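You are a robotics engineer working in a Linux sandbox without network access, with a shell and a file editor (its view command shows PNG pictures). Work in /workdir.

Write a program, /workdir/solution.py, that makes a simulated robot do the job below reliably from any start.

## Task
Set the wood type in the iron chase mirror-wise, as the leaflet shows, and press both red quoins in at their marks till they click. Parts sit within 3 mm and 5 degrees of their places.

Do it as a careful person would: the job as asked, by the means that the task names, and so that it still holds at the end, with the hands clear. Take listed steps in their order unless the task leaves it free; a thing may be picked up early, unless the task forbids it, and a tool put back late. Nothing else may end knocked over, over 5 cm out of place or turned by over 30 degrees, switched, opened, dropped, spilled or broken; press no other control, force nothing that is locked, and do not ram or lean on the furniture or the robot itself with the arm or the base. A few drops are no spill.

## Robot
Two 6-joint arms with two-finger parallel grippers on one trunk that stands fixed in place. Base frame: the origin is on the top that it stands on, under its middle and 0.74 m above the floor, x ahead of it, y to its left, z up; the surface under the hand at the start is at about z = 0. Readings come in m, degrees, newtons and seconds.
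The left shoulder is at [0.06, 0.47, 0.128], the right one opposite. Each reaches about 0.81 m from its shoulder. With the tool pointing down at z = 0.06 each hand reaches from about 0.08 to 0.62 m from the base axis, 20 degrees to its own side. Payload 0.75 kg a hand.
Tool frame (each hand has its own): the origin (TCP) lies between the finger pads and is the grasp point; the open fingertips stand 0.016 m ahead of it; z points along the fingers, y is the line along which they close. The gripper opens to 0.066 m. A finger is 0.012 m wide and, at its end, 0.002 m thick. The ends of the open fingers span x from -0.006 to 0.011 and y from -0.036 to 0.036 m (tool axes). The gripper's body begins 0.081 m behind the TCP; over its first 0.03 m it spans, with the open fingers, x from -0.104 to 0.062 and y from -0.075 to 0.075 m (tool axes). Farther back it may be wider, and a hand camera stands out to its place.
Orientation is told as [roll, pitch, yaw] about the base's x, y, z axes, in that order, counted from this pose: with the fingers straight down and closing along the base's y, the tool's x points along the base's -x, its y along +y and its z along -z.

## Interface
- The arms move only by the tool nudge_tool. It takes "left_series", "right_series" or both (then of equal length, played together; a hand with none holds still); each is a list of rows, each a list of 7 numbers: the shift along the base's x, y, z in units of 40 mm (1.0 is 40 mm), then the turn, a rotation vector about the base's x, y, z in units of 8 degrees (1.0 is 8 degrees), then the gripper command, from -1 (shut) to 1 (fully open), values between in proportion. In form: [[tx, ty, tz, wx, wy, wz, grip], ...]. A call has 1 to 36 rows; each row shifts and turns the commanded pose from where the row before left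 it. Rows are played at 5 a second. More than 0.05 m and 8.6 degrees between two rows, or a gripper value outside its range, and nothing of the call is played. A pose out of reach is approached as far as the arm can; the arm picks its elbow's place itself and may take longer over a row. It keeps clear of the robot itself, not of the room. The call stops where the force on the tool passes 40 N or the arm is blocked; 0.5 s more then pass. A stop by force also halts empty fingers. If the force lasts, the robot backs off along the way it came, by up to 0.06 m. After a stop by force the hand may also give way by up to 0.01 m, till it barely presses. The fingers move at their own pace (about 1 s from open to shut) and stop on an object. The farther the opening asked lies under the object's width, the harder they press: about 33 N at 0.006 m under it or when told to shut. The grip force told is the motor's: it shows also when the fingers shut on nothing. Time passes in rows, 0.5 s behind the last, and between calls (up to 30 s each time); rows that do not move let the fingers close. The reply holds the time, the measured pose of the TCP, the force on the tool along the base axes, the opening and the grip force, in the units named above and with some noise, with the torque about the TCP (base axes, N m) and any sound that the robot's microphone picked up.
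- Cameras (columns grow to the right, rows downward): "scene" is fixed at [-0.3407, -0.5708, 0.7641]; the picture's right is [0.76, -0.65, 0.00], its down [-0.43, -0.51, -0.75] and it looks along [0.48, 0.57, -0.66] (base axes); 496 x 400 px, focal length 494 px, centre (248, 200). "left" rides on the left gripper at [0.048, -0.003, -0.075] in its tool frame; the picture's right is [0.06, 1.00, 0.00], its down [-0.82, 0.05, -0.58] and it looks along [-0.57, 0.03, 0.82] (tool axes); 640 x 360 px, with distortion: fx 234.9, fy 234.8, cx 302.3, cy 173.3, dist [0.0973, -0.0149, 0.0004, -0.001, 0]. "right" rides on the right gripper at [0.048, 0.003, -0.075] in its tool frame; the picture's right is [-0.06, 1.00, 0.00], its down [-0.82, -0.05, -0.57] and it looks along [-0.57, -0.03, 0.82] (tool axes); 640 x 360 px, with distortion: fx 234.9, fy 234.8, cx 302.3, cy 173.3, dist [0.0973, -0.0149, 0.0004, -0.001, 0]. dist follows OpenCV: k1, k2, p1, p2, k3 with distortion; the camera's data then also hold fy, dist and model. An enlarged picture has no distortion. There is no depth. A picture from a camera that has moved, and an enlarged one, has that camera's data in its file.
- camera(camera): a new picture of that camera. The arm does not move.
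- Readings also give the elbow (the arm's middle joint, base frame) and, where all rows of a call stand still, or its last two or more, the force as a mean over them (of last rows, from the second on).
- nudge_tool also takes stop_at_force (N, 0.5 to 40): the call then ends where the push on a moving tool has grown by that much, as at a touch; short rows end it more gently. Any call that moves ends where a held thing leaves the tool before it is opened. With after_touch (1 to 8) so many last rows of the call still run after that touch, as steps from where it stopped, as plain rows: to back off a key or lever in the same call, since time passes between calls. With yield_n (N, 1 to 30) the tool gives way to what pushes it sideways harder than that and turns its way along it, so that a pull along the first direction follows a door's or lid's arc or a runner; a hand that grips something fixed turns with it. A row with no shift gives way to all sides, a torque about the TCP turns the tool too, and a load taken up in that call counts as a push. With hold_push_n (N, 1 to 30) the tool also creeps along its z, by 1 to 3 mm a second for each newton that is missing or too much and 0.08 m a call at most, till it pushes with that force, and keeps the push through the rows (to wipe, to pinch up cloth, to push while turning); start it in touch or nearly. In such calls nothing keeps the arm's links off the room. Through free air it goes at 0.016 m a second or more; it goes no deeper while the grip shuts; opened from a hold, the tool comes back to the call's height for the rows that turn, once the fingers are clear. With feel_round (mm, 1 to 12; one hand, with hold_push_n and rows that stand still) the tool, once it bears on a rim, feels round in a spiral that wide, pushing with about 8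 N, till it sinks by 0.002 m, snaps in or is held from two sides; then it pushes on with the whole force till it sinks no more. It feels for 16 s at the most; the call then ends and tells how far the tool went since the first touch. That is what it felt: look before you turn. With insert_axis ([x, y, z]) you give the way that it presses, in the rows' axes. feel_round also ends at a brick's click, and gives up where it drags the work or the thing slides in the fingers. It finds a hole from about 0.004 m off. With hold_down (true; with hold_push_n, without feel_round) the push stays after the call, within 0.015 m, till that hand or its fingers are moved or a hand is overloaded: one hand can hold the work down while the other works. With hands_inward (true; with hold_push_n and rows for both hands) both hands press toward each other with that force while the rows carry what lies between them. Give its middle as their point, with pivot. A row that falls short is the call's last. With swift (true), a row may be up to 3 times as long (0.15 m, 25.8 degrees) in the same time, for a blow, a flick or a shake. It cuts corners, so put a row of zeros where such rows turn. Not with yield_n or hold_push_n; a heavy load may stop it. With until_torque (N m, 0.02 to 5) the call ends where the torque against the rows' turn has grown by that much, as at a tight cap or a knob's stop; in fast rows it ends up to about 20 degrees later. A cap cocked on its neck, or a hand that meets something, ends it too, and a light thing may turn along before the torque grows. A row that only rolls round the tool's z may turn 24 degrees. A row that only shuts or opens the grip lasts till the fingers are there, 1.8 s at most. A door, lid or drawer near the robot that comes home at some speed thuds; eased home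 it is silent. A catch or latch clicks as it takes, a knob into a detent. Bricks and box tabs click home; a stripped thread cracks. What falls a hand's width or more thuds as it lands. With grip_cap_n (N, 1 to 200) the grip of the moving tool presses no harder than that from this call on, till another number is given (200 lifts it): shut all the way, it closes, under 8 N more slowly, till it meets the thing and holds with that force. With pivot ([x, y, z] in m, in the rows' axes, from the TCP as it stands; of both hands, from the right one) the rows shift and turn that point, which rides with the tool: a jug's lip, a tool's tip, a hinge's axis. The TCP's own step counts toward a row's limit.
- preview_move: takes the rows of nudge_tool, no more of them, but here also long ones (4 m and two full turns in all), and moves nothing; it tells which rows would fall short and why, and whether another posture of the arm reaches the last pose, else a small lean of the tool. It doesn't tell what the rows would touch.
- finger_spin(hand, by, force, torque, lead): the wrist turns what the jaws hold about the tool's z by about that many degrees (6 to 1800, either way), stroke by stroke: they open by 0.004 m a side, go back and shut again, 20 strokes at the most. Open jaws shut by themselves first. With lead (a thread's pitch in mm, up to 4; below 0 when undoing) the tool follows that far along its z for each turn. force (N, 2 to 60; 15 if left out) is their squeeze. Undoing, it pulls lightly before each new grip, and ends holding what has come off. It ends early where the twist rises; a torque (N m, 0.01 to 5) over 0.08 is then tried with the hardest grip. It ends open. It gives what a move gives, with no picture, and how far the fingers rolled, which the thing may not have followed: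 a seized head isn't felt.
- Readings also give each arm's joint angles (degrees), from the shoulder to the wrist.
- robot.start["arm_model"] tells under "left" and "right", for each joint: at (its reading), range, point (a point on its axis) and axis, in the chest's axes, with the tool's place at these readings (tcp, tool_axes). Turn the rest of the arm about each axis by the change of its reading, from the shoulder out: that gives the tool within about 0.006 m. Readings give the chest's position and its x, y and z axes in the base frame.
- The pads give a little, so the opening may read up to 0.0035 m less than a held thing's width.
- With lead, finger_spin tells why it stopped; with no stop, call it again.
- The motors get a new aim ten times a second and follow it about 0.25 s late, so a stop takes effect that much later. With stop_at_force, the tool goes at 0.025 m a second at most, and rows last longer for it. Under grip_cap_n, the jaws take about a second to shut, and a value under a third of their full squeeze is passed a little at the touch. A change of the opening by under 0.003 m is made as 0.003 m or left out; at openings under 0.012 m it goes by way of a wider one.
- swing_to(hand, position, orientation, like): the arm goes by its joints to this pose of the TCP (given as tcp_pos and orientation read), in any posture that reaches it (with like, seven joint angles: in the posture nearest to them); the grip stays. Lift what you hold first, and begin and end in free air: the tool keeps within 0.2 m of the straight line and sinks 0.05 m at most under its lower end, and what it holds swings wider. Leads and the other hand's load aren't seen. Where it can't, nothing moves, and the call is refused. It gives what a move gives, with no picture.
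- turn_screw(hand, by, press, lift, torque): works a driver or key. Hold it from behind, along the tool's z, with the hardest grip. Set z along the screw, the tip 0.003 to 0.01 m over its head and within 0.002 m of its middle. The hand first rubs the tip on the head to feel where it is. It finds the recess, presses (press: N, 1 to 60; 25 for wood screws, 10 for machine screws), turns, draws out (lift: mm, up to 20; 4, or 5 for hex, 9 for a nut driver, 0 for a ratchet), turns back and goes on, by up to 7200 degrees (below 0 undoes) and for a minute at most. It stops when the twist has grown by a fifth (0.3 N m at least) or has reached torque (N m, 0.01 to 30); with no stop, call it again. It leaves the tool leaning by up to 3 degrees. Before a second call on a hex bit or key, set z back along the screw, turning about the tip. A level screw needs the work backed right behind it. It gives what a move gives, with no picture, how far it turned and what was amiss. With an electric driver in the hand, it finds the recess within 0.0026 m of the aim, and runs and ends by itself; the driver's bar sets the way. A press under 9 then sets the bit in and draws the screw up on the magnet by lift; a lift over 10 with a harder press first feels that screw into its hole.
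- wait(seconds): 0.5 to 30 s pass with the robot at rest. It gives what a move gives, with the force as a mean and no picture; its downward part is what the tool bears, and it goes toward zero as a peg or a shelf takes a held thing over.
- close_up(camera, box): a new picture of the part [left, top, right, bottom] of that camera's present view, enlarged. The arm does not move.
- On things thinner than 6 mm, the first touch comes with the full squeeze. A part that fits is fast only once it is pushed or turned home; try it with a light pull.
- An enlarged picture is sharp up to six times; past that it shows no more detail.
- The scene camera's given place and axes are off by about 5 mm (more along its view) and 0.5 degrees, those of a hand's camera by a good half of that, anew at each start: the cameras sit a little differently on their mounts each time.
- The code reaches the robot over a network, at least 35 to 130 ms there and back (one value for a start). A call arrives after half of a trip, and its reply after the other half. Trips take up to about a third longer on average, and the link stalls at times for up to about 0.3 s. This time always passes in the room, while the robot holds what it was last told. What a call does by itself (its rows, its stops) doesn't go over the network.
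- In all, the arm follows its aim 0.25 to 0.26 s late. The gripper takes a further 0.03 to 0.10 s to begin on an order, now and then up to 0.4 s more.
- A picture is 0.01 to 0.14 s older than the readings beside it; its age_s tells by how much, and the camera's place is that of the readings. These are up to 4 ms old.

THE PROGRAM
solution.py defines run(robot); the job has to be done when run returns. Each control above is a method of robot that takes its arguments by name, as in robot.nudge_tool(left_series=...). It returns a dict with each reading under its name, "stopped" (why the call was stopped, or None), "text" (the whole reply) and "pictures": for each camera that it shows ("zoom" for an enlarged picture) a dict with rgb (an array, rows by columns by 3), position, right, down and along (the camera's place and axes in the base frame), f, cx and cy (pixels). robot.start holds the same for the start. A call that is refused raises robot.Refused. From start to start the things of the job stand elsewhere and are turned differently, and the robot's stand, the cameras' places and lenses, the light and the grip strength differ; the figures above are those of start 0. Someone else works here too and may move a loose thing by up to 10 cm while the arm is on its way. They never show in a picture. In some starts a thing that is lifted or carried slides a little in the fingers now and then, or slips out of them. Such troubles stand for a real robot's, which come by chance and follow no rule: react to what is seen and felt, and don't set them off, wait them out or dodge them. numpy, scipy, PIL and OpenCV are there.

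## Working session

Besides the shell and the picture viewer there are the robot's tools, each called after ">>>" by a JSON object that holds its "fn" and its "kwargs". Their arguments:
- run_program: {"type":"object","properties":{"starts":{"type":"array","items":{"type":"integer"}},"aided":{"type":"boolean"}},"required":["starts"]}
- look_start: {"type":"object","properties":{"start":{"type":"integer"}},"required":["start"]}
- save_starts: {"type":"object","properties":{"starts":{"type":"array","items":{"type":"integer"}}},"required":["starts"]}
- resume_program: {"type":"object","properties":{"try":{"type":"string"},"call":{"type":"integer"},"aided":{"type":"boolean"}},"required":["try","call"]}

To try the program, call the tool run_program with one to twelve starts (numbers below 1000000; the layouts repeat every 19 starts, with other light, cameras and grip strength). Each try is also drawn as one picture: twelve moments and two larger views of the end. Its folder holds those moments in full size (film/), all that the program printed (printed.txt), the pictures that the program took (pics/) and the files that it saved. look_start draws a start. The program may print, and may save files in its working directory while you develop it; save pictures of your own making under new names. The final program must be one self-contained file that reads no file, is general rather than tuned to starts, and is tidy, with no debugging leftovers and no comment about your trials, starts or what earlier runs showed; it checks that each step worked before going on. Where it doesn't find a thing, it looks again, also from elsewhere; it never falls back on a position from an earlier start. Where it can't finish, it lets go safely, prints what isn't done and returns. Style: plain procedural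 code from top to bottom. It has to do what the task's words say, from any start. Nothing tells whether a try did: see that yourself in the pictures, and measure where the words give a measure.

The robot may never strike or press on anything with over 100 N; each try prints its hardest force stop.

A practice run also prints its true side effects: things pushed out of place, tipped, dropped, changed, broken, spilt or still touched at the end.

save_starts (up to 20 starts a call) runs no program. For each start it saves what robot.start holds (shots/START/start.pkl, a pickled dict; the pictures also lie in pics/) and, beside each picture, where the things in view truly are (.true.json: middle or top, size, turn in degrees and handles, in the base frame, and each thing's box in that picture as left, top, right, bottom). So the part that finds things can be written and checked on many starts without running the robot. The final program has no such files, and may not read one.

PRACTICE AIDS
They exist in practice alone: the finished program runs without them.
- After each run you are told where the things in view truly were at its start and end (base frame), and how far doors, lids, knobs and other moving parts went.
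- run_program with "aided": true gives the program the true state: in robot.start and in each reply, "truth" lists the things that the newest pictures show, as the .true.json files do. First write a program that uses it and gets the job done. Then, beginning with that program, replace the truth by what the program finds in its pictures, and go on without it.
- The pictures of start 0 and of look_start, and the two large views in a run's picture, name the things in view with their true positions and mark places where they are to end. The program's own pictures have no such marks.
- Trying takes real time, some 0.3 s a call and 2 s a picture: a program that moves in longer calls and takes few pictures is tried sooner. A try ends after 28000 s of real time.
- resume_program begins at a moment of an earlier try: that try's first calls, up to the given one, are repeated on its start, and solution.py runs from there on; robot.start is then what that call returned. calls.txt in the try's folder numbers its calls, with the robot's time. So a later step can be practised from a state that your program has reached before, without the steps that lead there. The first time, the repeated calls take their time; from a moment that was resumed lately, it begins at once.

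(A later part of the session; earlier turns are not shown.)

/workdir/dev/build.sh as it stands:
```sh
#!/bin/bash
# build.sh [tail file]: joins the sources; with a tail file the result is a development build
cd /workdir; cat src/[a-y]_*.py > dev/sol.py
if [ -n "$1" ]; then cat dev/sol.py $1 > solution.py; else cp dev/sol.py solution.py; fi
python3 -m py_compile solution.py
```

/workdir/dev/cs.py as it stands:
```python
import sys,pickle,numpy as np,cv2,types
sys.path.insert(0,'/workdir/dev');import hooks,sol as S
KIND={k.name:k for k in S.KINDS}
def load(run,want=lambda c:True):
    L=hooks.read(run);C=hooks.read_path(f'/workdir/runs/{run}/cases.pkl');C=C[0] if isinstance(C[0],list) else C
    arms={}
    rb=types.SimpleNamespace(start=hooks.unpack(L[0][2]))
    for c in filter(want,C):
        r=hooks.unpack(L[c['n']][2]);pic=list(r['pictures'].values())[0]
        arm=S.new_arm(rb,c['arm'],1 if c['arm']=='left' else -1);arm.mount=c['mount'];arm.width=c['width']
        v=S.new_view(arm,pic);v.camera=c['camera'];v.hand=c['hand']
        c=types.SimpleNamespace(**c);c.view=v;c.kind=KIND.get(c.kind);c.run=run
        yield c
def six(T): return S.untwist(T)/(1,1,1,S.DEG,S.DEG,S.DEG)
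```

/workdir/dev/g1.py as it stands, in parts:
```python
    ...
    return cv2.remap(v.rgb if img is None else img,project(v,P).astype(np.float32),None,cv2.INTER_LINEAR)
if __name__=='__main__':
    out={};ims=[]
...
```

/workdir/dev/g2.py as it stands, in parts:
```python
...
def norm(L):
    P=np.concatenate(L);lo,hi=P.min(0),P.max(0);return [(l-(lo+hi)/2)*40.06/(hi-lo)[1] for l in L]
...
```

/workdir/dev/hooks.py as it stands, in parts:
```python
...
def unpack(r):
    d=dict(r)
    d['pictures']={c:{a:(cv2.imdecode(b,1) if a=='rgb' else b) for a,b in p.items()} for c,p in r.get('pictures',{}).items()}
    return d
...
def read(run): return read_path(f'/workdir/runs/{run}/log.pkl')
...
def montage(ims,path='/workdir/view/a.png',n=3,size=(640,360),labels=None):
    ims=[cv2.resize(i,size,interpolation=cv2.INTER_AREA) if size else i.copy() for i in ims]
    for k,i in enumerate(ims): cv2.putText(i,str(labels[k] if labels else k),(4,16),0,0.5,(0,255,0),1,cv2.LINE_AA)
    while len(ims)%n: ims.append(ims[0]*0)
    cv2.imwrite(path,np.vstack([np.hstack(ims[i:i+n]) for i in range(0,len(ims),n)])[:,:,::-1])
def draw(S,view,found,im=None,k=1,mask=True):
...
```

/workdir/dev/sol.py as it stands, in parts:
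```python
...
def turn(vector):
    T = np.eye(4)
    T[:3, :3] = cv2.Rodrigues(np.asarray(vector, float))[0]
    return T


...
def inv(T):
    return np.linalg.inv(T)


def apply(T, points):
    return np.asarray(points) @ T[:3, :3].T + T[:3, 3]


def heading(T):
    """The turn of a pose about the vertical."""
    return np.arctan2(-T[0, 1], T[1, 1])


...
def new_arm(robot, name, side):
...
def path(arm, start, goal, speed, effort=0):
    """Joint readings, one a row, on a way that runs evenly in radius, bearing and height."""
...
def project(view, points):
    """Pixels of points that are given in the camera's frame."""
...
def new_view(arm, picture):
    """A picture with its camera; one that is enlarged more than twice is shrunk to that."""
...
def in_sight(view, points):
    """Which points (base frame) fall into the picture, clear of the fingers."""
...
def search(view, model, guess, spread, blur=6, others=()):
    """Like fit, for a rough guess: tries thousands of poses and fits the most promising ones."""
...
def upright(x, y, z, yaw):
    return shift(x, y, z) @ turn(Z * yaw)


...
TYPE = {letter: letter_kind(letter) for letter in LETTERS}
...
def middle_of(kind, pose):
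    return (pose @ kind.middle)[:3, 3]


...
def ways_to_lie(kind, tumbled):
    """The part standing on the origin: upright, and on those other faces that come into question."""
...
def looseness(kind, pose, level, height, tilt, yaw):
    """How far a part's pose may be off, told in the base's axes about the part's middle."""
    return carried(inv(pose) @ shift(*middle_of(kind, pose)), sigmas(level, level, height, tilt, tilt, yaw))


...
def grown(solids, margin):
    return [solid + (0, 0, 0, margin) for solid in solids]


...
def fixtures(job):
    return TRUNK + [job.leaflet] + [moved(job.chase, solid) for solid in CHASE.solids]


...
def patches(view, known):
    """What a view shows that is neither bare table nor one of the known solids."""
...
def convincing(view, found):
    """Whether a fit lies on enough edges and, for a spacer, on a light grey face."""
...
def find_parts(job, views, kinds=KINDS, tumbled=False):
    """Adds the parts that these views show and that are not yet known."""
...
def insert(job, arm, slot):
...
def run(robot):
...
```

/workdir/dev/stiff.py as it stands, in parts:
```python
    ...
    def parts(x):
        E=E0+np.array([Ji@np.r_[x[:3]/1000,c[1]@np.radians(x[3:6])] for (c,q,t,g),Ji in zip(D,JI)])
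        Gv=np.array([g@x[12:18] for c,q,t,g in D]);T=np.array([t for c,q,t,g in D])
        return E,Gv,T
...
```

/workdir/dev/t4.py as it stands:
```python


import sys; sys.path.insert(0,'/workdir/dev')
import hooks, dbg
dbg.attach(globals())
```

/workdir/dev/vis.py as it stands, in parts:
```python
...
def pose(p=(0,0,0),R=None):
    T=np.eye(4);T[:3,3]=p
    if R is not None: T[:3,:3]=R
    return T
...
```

```bash
cd /workdir && dev/build.sh dev/t4.py && cat > dev/sv.py <<'E'
import sys,pickle,numpy as np,cv2,types,time
sys.path.insert(0,'/workdir/dev');import hooks,sol as S
from cs import six,KIND
def kind_of(name):
    if 'ampersand' in name: return S.TYPE['&']
    if 'letter' in name: return S.TYPE[name.split()[1].upper()]
    return KIND.get(name,S.QUOIN)
def load(run,upto=None):
    L=hooks.read(run);B=pickle.load(open(f'/workdir/runs/{run}/bearings.pkl','rb'))
    rb=types.SimpleNamespace(start=hooks.unpack(L[0][2]))
    arms={n:S.new_arm(rb,n,s) for n,s in(('left',1),('right',-1))}
    for n,a in arms.items(): a.mount,a.offset=B['arms'][n];a.width=66
    job=S.Record(arms=list(arms.values()),chase=B['chase'],leaflet=B['leaflet'],parts=[],lost=[],views=[],dice=np.random.default_rng(0),L=L,arm=arms,B=B)
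    cams=[n for n in range(1,B['n']+1) if L[n][0]=='camera']
    first={s:[n for n in cams if L[n][1]['camera']==s] for s in arms}
    # the survey: 18 pictures in a row from the left, then 18 from the right
    names=[L[n][1]['camera'][0] for n in cams];k=''.join(names).index('l'*18+'r'*18)
    for n in cams[k:k+36]: job.views.append(view(job,n))
    job.truth={}
    for n in range(cams[k],cams[k+35]+1):
        for o in L[n][2].get('truth',[]): job.truth[(o['name'],tuple(o['centre']))]=o
    job.truth=list(job.truth.values())
    return job
def view(job,n):
    name,k,r=job.L[n];v=S.new_view(job.arm[k['camera']],list(hooks.unpack(r)['pictures'].values())[0]);v.n=n
    return v
RUNS=[f'018_start{s}' for s in range(2,14)]
E
cat > dev/f1.py <<'E'
from sv import *
from multiprocessing import Pool
def one(run):
    job=load(run);t=time.time();S.find_parts(job,job.views);t=time.time()-t
    out=[];used=set();errs=[]
    for o in job.truth:
        c=np.array(o['centre'][:2])*1000;k=kind_of(o['name'])
        d=[np.linalg.norm(S.middle_of(p.kind,p.pose)[:2]-c) for p in job.parts];i=int(np.argmin(d));p=job.parts[i]
        if d[i]>(25 if k.size[0]<60 else 60): out.append('MISS %s %s'%(k.name,c.round()));continue
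        used.add(i)
        if p.kind is not k: out.append('%s as %s'%(k.name,p.kind.name));continue
        if d[i]>10: out.append('%s off %.0f'%(k.name,d[i]))
        if k is not S.QUOIN:
            per=180 if len(k.turns)>1 else 360;e=(S.heading(p.pose)/S.DEG-o['yaw']+per/2)%per-per/2
            if abs(e)>6: out.append('%s yaw %.0f'%(k.name,e))
    out+=['extra %s %s'%(p.kind.name,p.pose[:2,3].round()) for i,p in enumerate(job.parts) if i not in used]
    return '%s %d/%d %.0fs %s'%(run[4:],len(job.parts),len(job.truth),t,'; '.join(out).replace('letter ',''))
if __name__=='__main__':
    runs=[f'018_start{a}' if a.isdigit() else a for a in sys.argv[1:]] or RUNS
    with Pool(2) as P:
        for s in P.imap(one,runs): print(s,flush=True)
E
cd dev && OMP_NUM_THREADS=1 OPENBLAS_NUM_THREADS=1 python3 f1.py
```

```text
start2 19/17 38s extra E [ 235. -384.]; extra T [ 310. -376.]
start3 16/17 39s MISS wide spacer [340. 256.]; N yaw 179; MISS narrow spacer [397. 294.]; extra E [ 231. -383.]
start4 16/16 50s MISS T [ 465. -147.]; N yaw 179; extra quoin [405. -25.]
start5 18/17 48s MISS narrow spacer [334. 381.]; extra E [ 238. -331.]; extra & [ 314. -331.]
start6 15/16 40s MISS & [  69. -199.]; N yaw 180; MISS T [ 96. 257.]; MISS narrow spacer [319. 369.]; extra quoin [ 462. -143.]; extra E [ 240. -436.]
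start7 14/18 44s MISS S [336. 201.]; MISS wide spacer [464. -28.]; MISS R [ 480. -199.]; MISS narrow spacer [241. 247.]; K as T; MISS quoin [494.  97.]; extra E [ 232. -388.]
start8 18/16 36s extra quoin [ 408. -100.]; extra E [ 229. -388.]
start9 17/18 40s MISS S [  47. -256.]; MISS narrow spacer [279. 341.]; K as I; extra E [ 231. -482.]
start10 19/16 34s N yaw 179; extra E [ 224. -384.]; extra quoin [451. -64.]; extra N [ 299. -383.]
start11 17/17 36s MISS wide spacer [ 79. -31.]; thin reglet as thick reglet; MISS narrow spacer [82. 53.]; extra E [ 223. -488.]; extra R [ 301. -489.]
start12 18/21 32s MISS narrow spacer [128.  52.]; MISS quoin [700. 470.]; K as R; MISS quoin [624.  -9.]
start13 18/18 37s P off 10; thick reglet off 12; MISS K [ 308. -384.]; extra E [ 221. -389.]
```

```bash
cd /workdir/dev && cat > f2.py <<'E'
from sv import *
ims=[];labs=[]
for a in sys.argv[1:]:
    s,x,y=a.split(',');job=load(f'018_start{s}');c=np.array([float(x),float(y)])
    o=min(job.truth,key=lambda o:np.linalg.norm(np.array(o['centre'][:2])*1000-c));k=kind_of(o['name'])
    pose=S.upright(*np.array(o['centre'][:2])*1000,0,o['yaw']*S.DEG)
    if k is S.QUOIN: pose=pose@S.turn(S.Z*np.pi/2)@S.ways_to_lie(k,False)[1]
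    vs=[v for v in job.views if S.in_sight(v,S.apply(pose,k.corners)).sum()>=6]
    vs=sorted(vs,key=lambda v:np.linalg.norm(v.camera[:2,3]-c))[:4]
    known=S.grown(S.fixtures(job),9)
    for v in vs:
        f=S.search(v,k,pose,S.looseness(k,pose,4,1.5,0.5,2),4);f.kind=k
        ps=[p for p in S.patches(v,known) if np.linalg.norm(p.points[:,:2]-f.pose[:2,3],axis=1).min()<15]
        im=hooks.draw(S,v,None,k=3,mask=False);uv=S.project(v,S.apply(S.inv(v.camera),S.middle_of(k,f.pose)))
        im2=hooks.draw(S,v,f,k=3,mask=False)
        ims.append(cv2.getRectSubPix(im,(260,240),tuple((uv*3).tolist())));labs.append(f'{s} {k.name[-8:]} d{np.linalg.norm(v.camera[:2,3]-c):.0f} {f.share:.2f} z{f.pose[2,3]:.1f}')
        print(s,k.name,v.n,'d %.0f share %.2f hits %.0f conv %s'%(np.linalg.norm(v.camera[:2,3]-c),f.share,f.hits,S.convincing(v,f)),six(S.inv(pose)@f.pose)[:3].round(),[(p.colour,len(p.points),int(p.rank)) for p in ps])
hooks.montage(ims,n=6,size=None,labels=labs)
E
python3 f2.py 4,465,-147 6,69,-199 6,96,257 7,336,201 7,480,-199 9,47,-256 7,494,97
```

```text
4 letter T 69 d 84 share 0.54 hits 168 conv False [1. 3. 2.] [('wood', 1011, 83), ('grey', 1414, 1236)]
4 letter T 67 d 98 share 0.51 hits 190 conv False [1. 1. 0.] [('wood', 1133, 99), ('grey', 1295, 1100)]
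4 letter T 26 d 305 share 0.75 hits 268 conv True [4. 2. 2.] []
4 letter T 49 d 396 share 0.66 hits 237 conv True [ 5.  2. -1.] []
6 letter & 57 d 78 share 0.48 hits 205 conv False [5. 6. 2.] [('wood', 666, 64), ('grey', 1332, 1060)]
6 letter & 55 d 92 share 0.47 hits 196 conv False [5. 6. 2.] [('wood', 629, 76), ('grey', 1258, 1071)]
6 letter & 53 d 128 share 0.55 hits 268 conv False [5. 7. 1.] [('wood', 1002, 282), ('grey', 1560, 1273)]
6 letter & 51 d 195 share 0.61 hits 253 conv True [ 5.  7. -0.] [('wood', 1062, 351), ('grey', 1913, 1356)]
6 letter T 16 d 77 share 0.52 hits 163 conv False [ 1. -3.  2.] [('wood', 757, 80), ('grey', 1316, 1072)]
6 letter T 18 d 92 share 0.52 hits 190 conv False [ 1. -4.  1.] [('wood', 834, 83), ('grey', 1379, 1083)]
6 letter T 20 d 106 share 0.72 hits 185 conv True [ 1. -4.  1.] [('wood', 814, 352), ('grey', 844, 1307)]
6 letter T 14 d 138 share 0.42 hits 158 conv False [ 3. -2.  1.] [('wood', 110, 152), ('wood', 716, 129), ('grey', 1487, 1279)]
7 letter S 26 d 84 share 0.48 hits 192 conv False [-3. -0. -0.] [('wood', 676, 293), ('grey', 979, 1269)]
7 letter S 32 d 91 share 0.56 hits 226 conv True [-4.  1.  1.] [('wood', 751, 292), ('grey', 1334, 1269)]
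7 letter S 28 d 102 share 0.44 hits 173 conv False [-4. -0. -1.] [('wood', 643, 95), ('grey', 1385, 1093)]
7 letter S 34 d 136 share 0.55 hits 200 conv False [-3.  2. -0.] [('wood', 587, 303), ('grey', 1570, 1301)]
7 letter R 67 d 125 share 0.64 hits 263 conv True [ 0. -0. -2.] []
7 letter R 69 d 128 share 0.65 hits 268 conv True [ 1. -1. -1.] []
7 letter R 59 d 329 share 0.58 hits 213 conv True [ 1. -1.  1.] []
7 letter R 51 d 357 share 0.51 hits 181 conv False [-2.  1.  2.] []
9 letter S 53 d 92 share 0.45 hits 198 conv False [-1.  1.  1.] [('wood', 536, 84), ('grey', 1178, 1084)]
9 letter S 55 d 133 share 0.50 hits 188 conv False [-0. -1.  1.] [('wood', 539, 278), ('grey', 1333, 1287)]
9 letter S 57 d 133 share 0.40 hits 169 conv False [-0. -1.  1.] [('wood', 496, 123), ('grey', 1363, 1120)]
9 letter S 49 d 241 share 0.63 hits 252 conv True [-1. -0. -0.] [('wood', 1195, 400), ('grey', 2003, 1414)]
7 quoin 28 d 110 share 0.58 hits 191 conv True [-1.  0.  3.] []
7 quoin 32 d 117 share 0.58 hits 169 conv True [ 0. -1.  4.] []
7 quoin 63 d 258 share 0.55 hits 134 conv True [-1.  2.  2.] []
7 quoin 67 d 274 share 0.56 hits 184 conv True [1. 2. 2.] []
```

View /workdir/view/a.png

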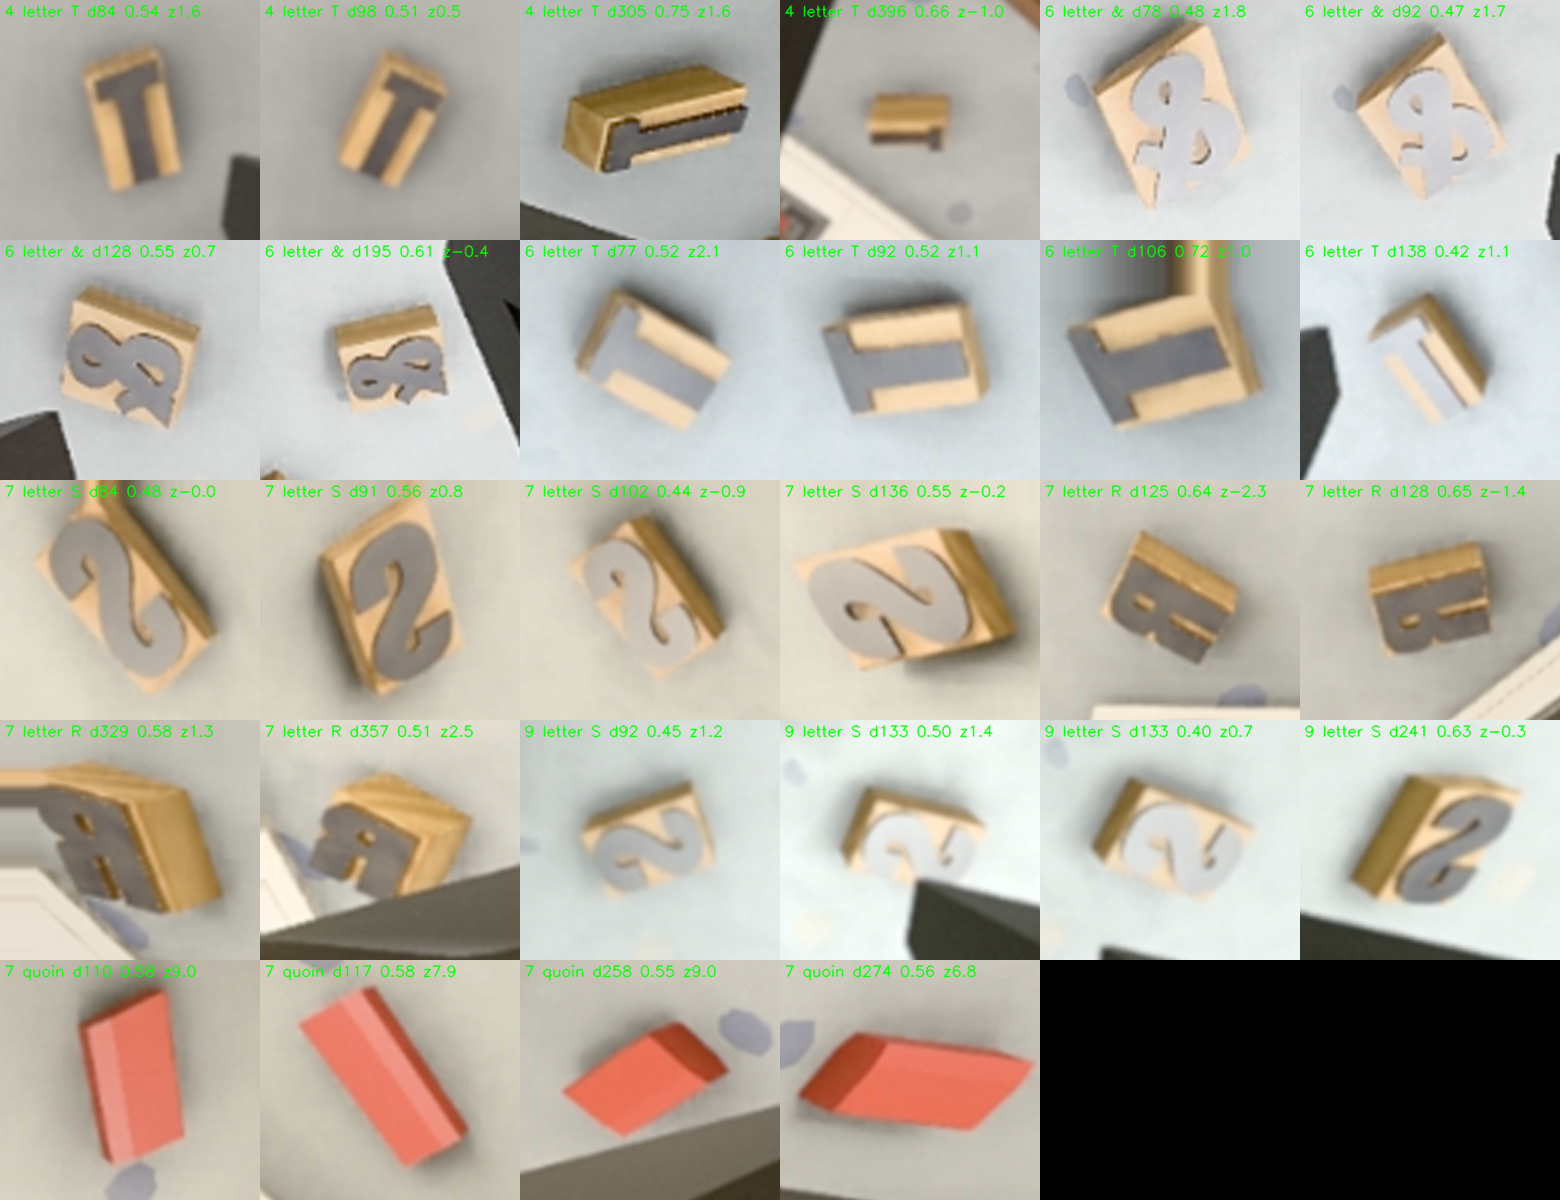

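```bash
cd /workdir/dev && python3 f2.py 3,340,256 3,397,294 5,334,381 6,319,369 7,241,247 9,279,341 11,79,-31 11,82,53 12,128,52 | cut -c1-110; python3 - <<'E'
from sv import *
for r in RUNS:
    B=pickle.load(open(f'/workdir/runs/{r}/bearings.pkl','rb'));print(r[9:],len(B['leaflet']),end='; ')
E
```

```text
3 wide spacer 28 d 114 share 0.56 hits 84 conv False [ 3. -0.  1.] []
3 wide spacer 32 d 142 share 0.47 hits 91 conv False [ 1. -2.  5.] []
3 wide spacer 38 d 151 share 0.65 hits 153 conv True [1. 3. 5.] []
3 wide spacer 14 d 215 share 0.53 hits 130 conv False [-1.  2.  2.] [('grey', 1053, 1387)]
3 narrow spacer 34 d 46 share 0.41 hits 67 conv False [-1.  0.  2.] [('grey', 953, 1043)]
3 narrow spacer 38 d 131 share 0.40 hits 63 conv False [-1. -2.  3.] [('grey', 875, 1306)]
3 narrow spacer 30 d 148 share 0.40 hits 89 conv False [-1.  1.  2.] [('grey', 993, 1147)]
3 narrow spacer 8 d 238 share 0.50 hits 110 conv False [ 1. -1.  3.] [('grey', 1041, 1232)]
5 narrow spacer 38 d 35 share 0.61 hits 52 conv False [3. 4. 3.] [('grey', 651, 1223)]
5 narrow spacer 8 d 147 share 0.48 hits 107 conv False [1. 5. 1.] [('grey', 747, 1141)]
5 narrow spacer 12 d 150 share 0.45 hits 76 conv False [2. 4. 0.] [('grey', 491, 1329)]
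5 narrow spacer 10 d 189 share 0.54 hits 102 conv False [1. 4. 1.] [('grey', 777, 1188)]
6 narrow spacer 8 d 132 share 0.40 hits 89 conv False [-3. -2.  2.] [('grey', 930, 1128)]
6 narrow spacer 12 d 143 share 0.44 hits 85 conv False [-3.  1.  1.] [('grey', 679, 1317)]
6 narrow spacer 10 d 176 share 0.40 hits 89 conv False [-2.  0.  2.] [('grey', 877, 1174)]
6 narrow spacer 65 d 563 share 0.38 hits 63 conv False [-4.  1.  1.] []
7 narrow spacer 24 d 96 share 0.31 hits 69 conv False [ 0. -2.  3.] [('grey', 632, 1269)]
7 narrow spacer 14 d 152 share 0.38 hits 52 conv False [-2. -2.  1.] [('grey', 602, 1355)]
7 narrow spacer 26 d 189 share 0.33 hits 73 conv False [ 1. -1.  3.] [('grey', 882, 1348)]
7 narrow spacer 12 d 203 share 0.44 hits 84 conv False [-3. -1.  1.] [('grey', 922, 1192)]
9 narrow spacer 12 d 126 share 0.46 hits 103 conv False [-0. -2.  1.] [('grey', 732, 1122)]
9 narrow spacer 10 d 138 share 0.46 hits 103 conv False [-1. -0. -0.] [('grey', 736, 1136)]
9 narrow spacer 32 d 238 share 0.40 hits 89 conv False [-0.  0.  2.] [('grey', 889, 1413)]
9 narrow spacer 59 d 540 share 0.37 hits 81 conv False [ 2. -1.  1.] []
11 wide spacer 57 d 143 share 0.49 hits 94 conv False [ 5. -0.  5.] []
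11 wide spacer 20 d 195 share 0.51 hits 128 conv False [ 3. -3.  3.] []
11 wide spacer 61 d 285 share 0.49 hits 123 conv False [ 4. -1.  3.] [('grey', 1259, 1280)]
11 wide spacer 24 d 323 share 0.57 hits 144 conv True [-0. -4.  2.] []
11 narrow spacer 20 d 116 share 0.50 hits 82 conv False [-3. -2.  4.] []
11 narrow spacer 57 d 222 share 0.38 hits 84 conv False [-3. -4.  3.] []
11 narrow spacer 24 d 271 share 0.68 hits 151 conv True [-2.  1.  2.] []
11 narrow spacer 14 d 333 share 0.57 hits 126 conv True [-4. -1.  2.] []
12 narrow spacer 20 d 101 share 0.44 hits 72 conv False [6. 1. 4.] [('grey', 987, 1093)]
12 narrow spacer 22 d 124 share 0.42 hits 93 conv False [7. 2. 1.] [('grey', 1056, 1287)]
12 narrow spacer 18 d 142 share 0.38 hits 84 conv False [6. 1. 2.] [('grey', 1088, 1132)]
12 narrow spacer 57 d 209 share 0.40 hits 89 conv False [ 5. -1.  1.] [('grey', 965, 1354)]
2 5; 3 5; 4 5; 5 5; 6 5; 7 6; 8 5; 9 5; 10 5; 11 5; 12 5; 13 5; 
```

View /workdir/view/a.png

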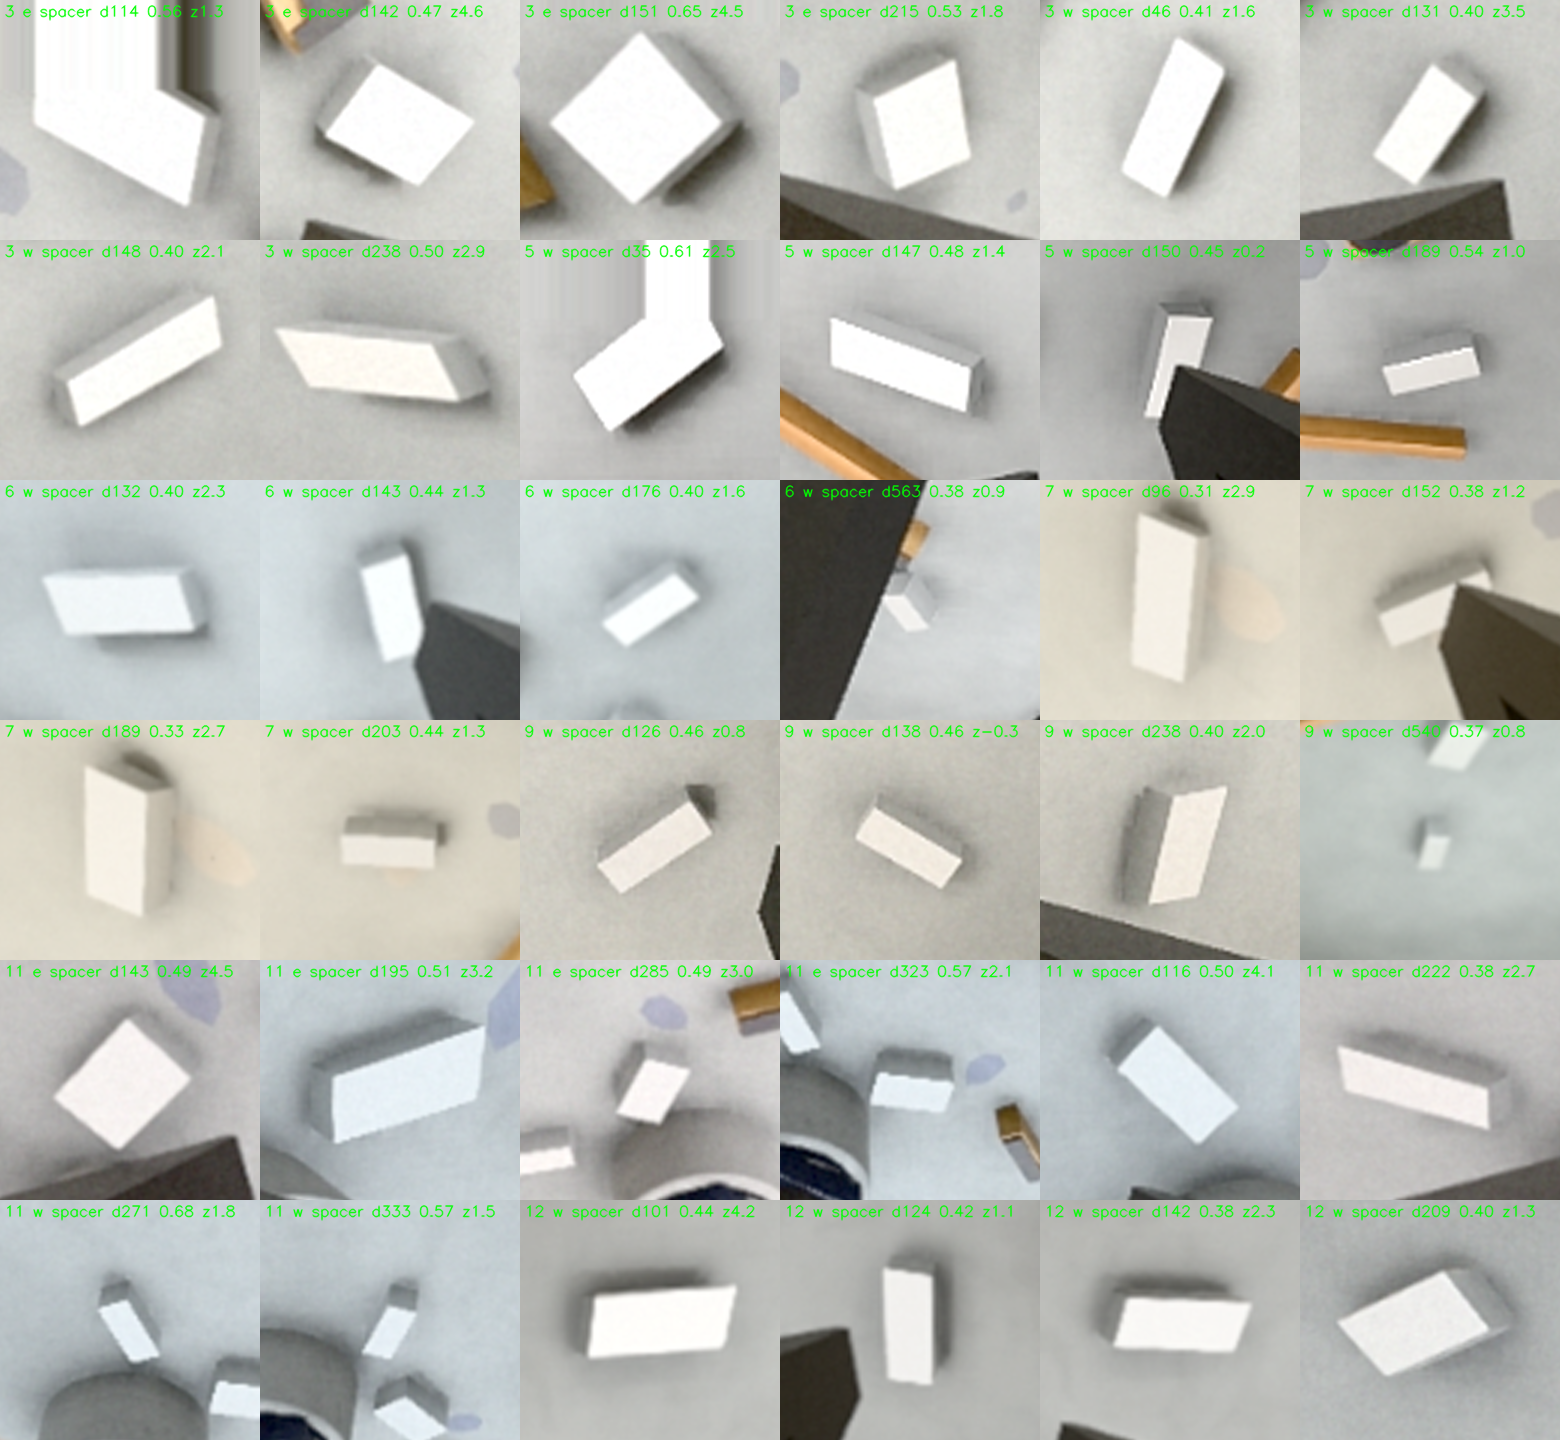

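```bash
cd /workdir; wc -l src/*.py dev/*.py dev/*.sh; cat dev/build.sh; cat src/a_head.py src/b_arm.py
```

```text
    73 src/a_head.py
   205 src/b_arm.py
   249 src/c_see.py
   157 src/d_chase.py
   271 src/e_parts.py
   232 src/f_plan.py
   121 src/g_hand.py
   167 src/h_set.py
   123 src/i_run.py
    19 dev/an1.py
    27 dev/an2.py
     7 dev/an3.py
     9 dev/an4.py
    23 dev/band.py
    23 dev/band2.py
    37 dev/bundle.py
    78 dev/bundle2.py
    13 dev/c1.py
    12 dev/c2.py
    10 dev/c3.py
    11 dev/c4.py
    15 dev/cases.py
    36 dev/chasefit.py
    25 dev/cov.py
    39 dev/cov2.py
    14 dev/cs.py
    14 dev/d14.py
    47 dev/dbg.py
    11 dev/e1.py
    21 dev/f1.py
    18 dev/f2.py
    22 dev/finger.py
    37 dev/finger2.py
    33 dev/g1.py
    79 dev/g2.py
    34 dev/g3.py
    47 dev/g4.py
    14 dev/grid.py
    58 dev/hooks.py
    46 dev/kinfit.py
    25 dev/l1.py
    95 dev/lib0.py
    16 dev/m1.py
     7 dev/mf.py
    15 dev/mont.py
   623 dev/old13.py
    20 dev/p1.py
    21 dev/p2.py
  1598 dev/sol.py
    29 dev/stiff.py
    27 dev/sv.py
    18 dev/t1.py
    43 dev/t2.py
    29 dev/t3.py
     5 dev/t4.py
    38 dev/t5.py
   138 dev/vis.py
     5 dev/build.sh
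     3 dev/lg.sh
  5232 total
#!/bin/bash
# build.sh [tail file]: joins the sources; with a tail file the result is a development build
cd /workdir; cat src/[a-y]_*.py > dev/sol.py
if [ -n "$1" ]; then cat dev/sol.py $1 > solution.py; else cp dev/sol.py solution.py; fi
python3 -m py_compile solution.py
"""Sets the wood type in the chase and locks it with the two quoins.

Lengths are in mm, angles in radians, poses are 4 x 4 matrices in the base frame.
The hand's frame lies between the fingertips: x toward its camera, y along the jaws, z up the fingers.
A part's frame lies in the middle of its foot: y along the side that is gripped, z up.
The chase's frame lies in the middle of its floor: x toward the far wall, y to the left.
"""
from types import SimpleNamespace as Record

import cv2
import numpy as np
from scipy.spatial.transform import Rotation

DEG = np.pi / 180
X, Y, Z = np.eye(3)


class Trouble(Exception):
    """A step did not work."""


# ---------------------------------------------------------------- poses

def shift(x=0.0, y=0.0, z=0.0):
    T = np.eye(4)
    T[:3, 3] = x, y, z
    return T


def turn(vector):
    T = np.eye(4)
    T[:3, :3] = cv2.Rodrigues(np.asarray(vector, float))[0]
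    return T


def twist(step):
    return shift(*step[:3]) @ turn(step[3:])


def untwist(T):
    return np.r_[T[:3, 3], Rotation.from_matrix(T[:3, :3]).as_rotvec()]


def inv(T):
    return np.linalg.inv(T)


def apply(T, points):
    return np.asarray(points) @ T[:3, :3].T + T[:3, 3]


def heading(T):
    """The turn of a pose about the vertical."""
    return np.arctan2(-T[0, 1], T[1, 1])


def apart(A, B):
    """The distance and the angle between two poses."""
    step = untwist(inv(A) @ B)
    return np.linalg.norm(step[:3]), np.linalg.norm(step[3:])


def sigmas(x, y, z, roll, pitch, yaw):
    """How far a pose may be off, given in mm and degrees, as columns of twists."""
    return np.diag([x, y, z, roll * DEG, pitch * DEG, yaw * DEG])


def carried(T, spread):
    """The twists of one frame as those of another, in which it has the pose T."""
    spin = T[:3, :3] @ spread[3:]
    return np.r_[T[:3, :3] @ spread[:3] + np.cross(T[:3, 3], spin.T).T, spin]


# ---------------------------------------------------------------- the arms

LINKS = ((0, 0, 0), (0, 0, 0), (59.55, 0, 300), (0, 0, 300), (0, 0, 0), (0, 0, 0))
AXES = (Z, Y, Y, Z, Y, Z)
PALM = 199.8                                            # from the wrist to the TCP
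TIPS = shift(3.67, 0, 16.35) @ turn(np.pi * X)          # the hand's frame in the tool's
LOWEST = np.array([-172, -100, 28, -172, 8, -172]) * DEG
HIGHEST = np.array([172, 67, 174, 172, 123, 172]) * DEG
STIFFNESS = np.array([43, 265, 227, 78, 37, 10.4]) * 1000       # N mm a radian
OPEN = 66.0

# What keeps a joint off its aim, as first guesses that every move improves: an error in the
# tracked aim (6), friction (6), sag of shoulder and elbow, shoulder friction that grows with load.
LAG = np.r_[np.zeros(6), 0.16, 0.5, 0.38, 0.12, 0.18, 0.17, 0.183, 0.115, 0.088]
LAG_DOUBT = np.r_[8, 8, 8, 1.5, 1.5, 1.5, 0.05, 0.2, 0.1, 0.04, 0.05, 0.05, 0.02, 0.03, 0.02] ** 2
AIM_LOST = np.r_[LAG_DOUBT[:6], np.zeros(9)]
LAG_DRIFT = np.r_[0.15, 0.15, 0.2, 0.02, 0.02, 0.02, np.zeros(9)] ** 2
AIM_NOISE = np.r_[0.55, 0.55, 0.55, 0.14, 0.14, 0.14] ** 2


def joint_frames(arm, q):
    frames = [shift(*arm.shoulder)]
    for link, axis, angle in zip(LINKS, AXES, q):
        frames.append(frames[-1] @ shift(*link) @ turn(axis * angle))
    return frames[1:]


def tool_at(arm, q):
    return joint_frames(arm, q)[-1] @ shift(z=PALM)


def jacobian(arm, q):
    frames = joint_frames(arm, q)
    axes = np.array([T[:3, :3] @ axis for T, axis in zip(frames, AXES)])
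    levers = apply(frames[-1], PALM * Z) - np.array([T[:3, 3] for T in frames])
    return np.r_[np.cross(axes, levers).T, axes.T]


def joints_for(arm, tool):
    """The joint angles that put the tool there, or as near as the arm reaches."""
    wrist = apply(tool, -PALM * Z) - arm.shoulder
    upper, fore = np.linalg.norm(LINKS[2]), np.linalg.norm(LINKS[3])
    kink = np.arctan2(LINKS[2][0], LINKS[2][2])
    bend = np.arccos(np.clip((wrist @ wrist - upper ** 2 - fore ** 2) / (2 * upper * fore), -1, 1))
    waist = np.arctan2(wrist[1], wrist[0])
    lean = (np.arctan2(np.hypot(*wrist[:2]), wrist[2]) - kink
            - np.arctan2(fore * np.sin(bend), upper + fore * np.cos(bend)))
    R = (turn(Z * waist) @ turn(Y * (lean + bend + kink))).T @ tool
    return np.array([waist, lean, bend + kink, np.arctan2(R[1, 2], R[0, 2]),
                     np.arccos(np.clip(R[2, 2], -1, 1)), np.arctan2(R[2, 1], -R[2, 0])])


def hand_at(arm, q):
    """Where the hand truly is when the joints read q."""
    return tool_at(arm, q + arm.offset) @ TIPS


def joints_to(arm, hand):
    """What the joints read when the hand truly is there."""
    return joints_for(arm, hand @ inv(TIPS)) - arm.offset


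def within_reach(arm, hand):
    q = joints_to(arm, hand)
    return bool(np.all((q > LOWEST) & (q < HIGHEST)))


def read_tool(arm, reply):
    T = shift(*np.array(reply[arm.name + '_tcp_pos']) * 1000)
    T[:3, :3] = Rotation.from_euler('xyz', reply[arm.name + '_orientation'], degrees=True).as_matrix()
    return T @ turn(np.pi * Y)


def take_readings(arm, reply):
    arm.q = joints_for(arm, read_tool(arm, reply))
    arm.hand = hand_at(arm, arm.q)
    arm.width = reply[arm.name + '_width'] * 1000


def new_arm(robot, name, side):
    arm = Record(robot=robot, name=name, side=side, shoulder=np.array([60, 470 * side, 128.0]),
                 offset=np.zeros(6), lag=LAG.copy(), doubt=np.diag(LAG_DOUBT),
                 opening=OPEN, force=np.zeros(3), heard='', load=None)
    take_readings(arm, robot.start)
    arm.aim = read_tool(arm, robot.start)
    arm.told_mount = inv(arm.aim @ TIPS) @ told_camera(robot.start['pictures'][name])
    arm.mount = arm.told_mount
    return arm


def lag_terms(arm, q, way):
    """Degrees by which each joint rests off its aim, for each unit of the entries of LAG."""
    frames = joint_frames(arm, q)
    outward = frames[0][:3, 0]
    elbow, wrist = ((frames[k][:3, 3] - arm.shoulder) @ outward / 1000 for k in (2, 3))
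    tilt = 0.67 * frames[5][:3, 2] @ outward
    load = 7.36 * elbow + 11.8 * wrist + tilt
    terms = np.zeros((6, len(LAG)))
    terms[:, :6] = np.linalg.inv(jacobian(arm, q)) @ sigmas(1, 1, 1, 1, 1, 1) / DEG
    terms[:, 6:12] = -np.diag(way)
    terms[1, 12], terms[2, 13], terms[1, 14] = load, 11.8 * (wrist - elbow) + tilt, -way[1] * abs(load)
    return terms


def learn_lag(arm, way):
    """After a move through free air: a Kalman step on the joints that were sliding."""
    sliding = np.abs(way) > 0.9
    terms = lag_terms(arm, arm.q, way)[sliding]
    miss = (arm.q - joints_for(arm, arm.aim))[sliding] / DEG - terms @ arm.lag
    arm.doubt += np.diag(LAG_DRIFT)
    scatter = (terms @ arm.doubt @ terms.T + terms[:, :6] * AIM_NOISE @ terms[:, :6].T
               + 0.05 ** 2 * np.eye(len(miss)))
    if miss @ np.linalg.solve(scatter, miss) > 45:
        arm.doubt += np.diag(AIM_LOST) / 4
        return
    gain = arm.doubt @ terms.T @ np.linalg.inv(scatter)
    arm.lag += gain @ miss
    arm.doubt -= gain @ terms @ arm.doubt


def rows_for(arm, aims, longest=1):
    rows = []
    for before, aim in zip([arm.aim] + aims, aims):
        step = np.r_[(aim[:3, 3] - before[:3, 3]) / 40, untwist(aim @ inv(before))[3:] / (8 * DEG)]
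        count = max(1, int(np.ceil(max(np.linalg.norm(step[:3]), np.linalg.norm(step[3:])) / longest)))
        rows += [[float(v) for v in (*step / count, 2 * arm.opening / OPEN - 1)]] * count
    return rows


def play(arm, aims):
    """Sends the tool's aim through these poses."""
    rows = rows_for(arm, aims)
    arm.aim = aims[-1]
    for first in range(0, len(rows), 36):
        reply = arm.robot.nudge_tool(**{arm.name + '_series': rows[first:first + 36]})
        take_readings(arm, reply)
        arm.heard += reply['text']
        if reply['stopped'] or 'out of reach' in reply['text']:
            arm.aim, arm.force = read_tool(arm, reply), np.zeros(3)
            arm.doubt += np.diag(AIM_LOST)
            raise Trouble('the %s arm was stopped: %s' % (arm.name, reply['stopped'] or 'out of reach'))


def path(arm, start, goal, speed, effort=0):
    """Joint readings, one a row, on a way that runs evenly in radius, bearing and height."""
    first, last = joints_to(arm, start), joints_to(arm, goal)
    ends = np.array([T[:3, 3] - arm.shoulder for T in (start, goal)])
    polar = np.c_[np.hypot(ends[:, 0], ends[:, 1]), np.arctan2(ends[:, 1], ends[:, 0]), ends[:, 2]]
    length = max(np.linalg.norm(ends[1] - ends[0]), 220 * apart(start, goal)[1], 220 * abs(last[5] - first[5]))
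    steps = []
    for t in np.linspace(0, 1, int(max(length / (0.2 * speed), min(effort, 5))) + 2)[1:]:
        radius, bearing, height = polar[0] + t * (polar[1] - polar[0])
        hand = hand_at(arm, first + t * (last - first))
        hand[:3, 3] = arm.shoulder + (radius * np.cos(bearing), radius * np.sin(bearing), height)
        steps.append(joints_to(arm, hand))
    return steps


def give(arm, q, force):
    """How far the joints' aims must lie beyond q for the fingertips to press with this force."""
    lever = (tool_at(arm, q) @ TIPS - tool_at(arm, q))[:3, 3]
    return jacobian(arm, q).T @ np.r_[force, np.cross(lever, force)] / STIFFNESS


def move(arm, goal, speed=150, force=None):
    """Moves the hand there, leading each joint by its friction and sag.

    With a force (N, base axes), the hand is expected to touch something and presses on it so hard.
    """
    if not within_reach(arm, goal):
        raise Trouble('a place is out of the reach of the %s arm' % arm.name)
    touching = force is not None
    force = np.array(force if touching else (0, 0, 0), float)
    steps = [arm.q] + path(arm, arm.hand, goal, speed, np.linalg.norm(force - arm.force))
    steps = np.array([q + give(arm, q, f) for q, f in zip(steps, np.linspace(arm.force, force, len(steps)))])
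    ways = np.tanh(np.diff(steps, axis=0) * min(len(steps) - 1, 4) / (0.08 * DEG))
    way = ways[-1]
    rows = [(steps[0], ways[0])] + list(zip(steps[1:], ways)) + [(steps[-1], way)] * 2
    aims = [tool_at(arm, q - lag_terms(arm, q, w) @ arm.lag * DEG) for q, w in rows]
    eased = tool_at(arm, steps[-1] - lag_terms(arm, steps[-1], way * (1, 0, 0, 1, 1, 1)) @ arm.lag * DEG)
    arm.force = force
    play(arm, aims + [aims[-1] if touching else eased])
    if not touching:
        arm.aim = aims[-1]
        learn_lag(arm, way)
        arm.aim = shift(*eased[:3, 3] + arm.lag[:3]) @ turn(arm.lag[3:6] * DEG) @ shift(*-eased[:3, 3]) @ eased
        arm.lag[:6] = 0


def settle(arm, goal, within=1.2, speed=60):
    """Moves there through free air, and again while the readings lie too far off."""
    for _ in range(4):
        move(arm, goal, speed)
        distance, angle = apart(arm.hand, goal)
        if distance < within and angle < 0.45 * within * DEG:
            return
    if distance > 4:
        raise Trouble('something is in the way of the %s hand' % arm.name)


def set_jaws(arm, opening):
    arm.opening = min(opening, OPEN)
    play(arm, [arm.aim])
```

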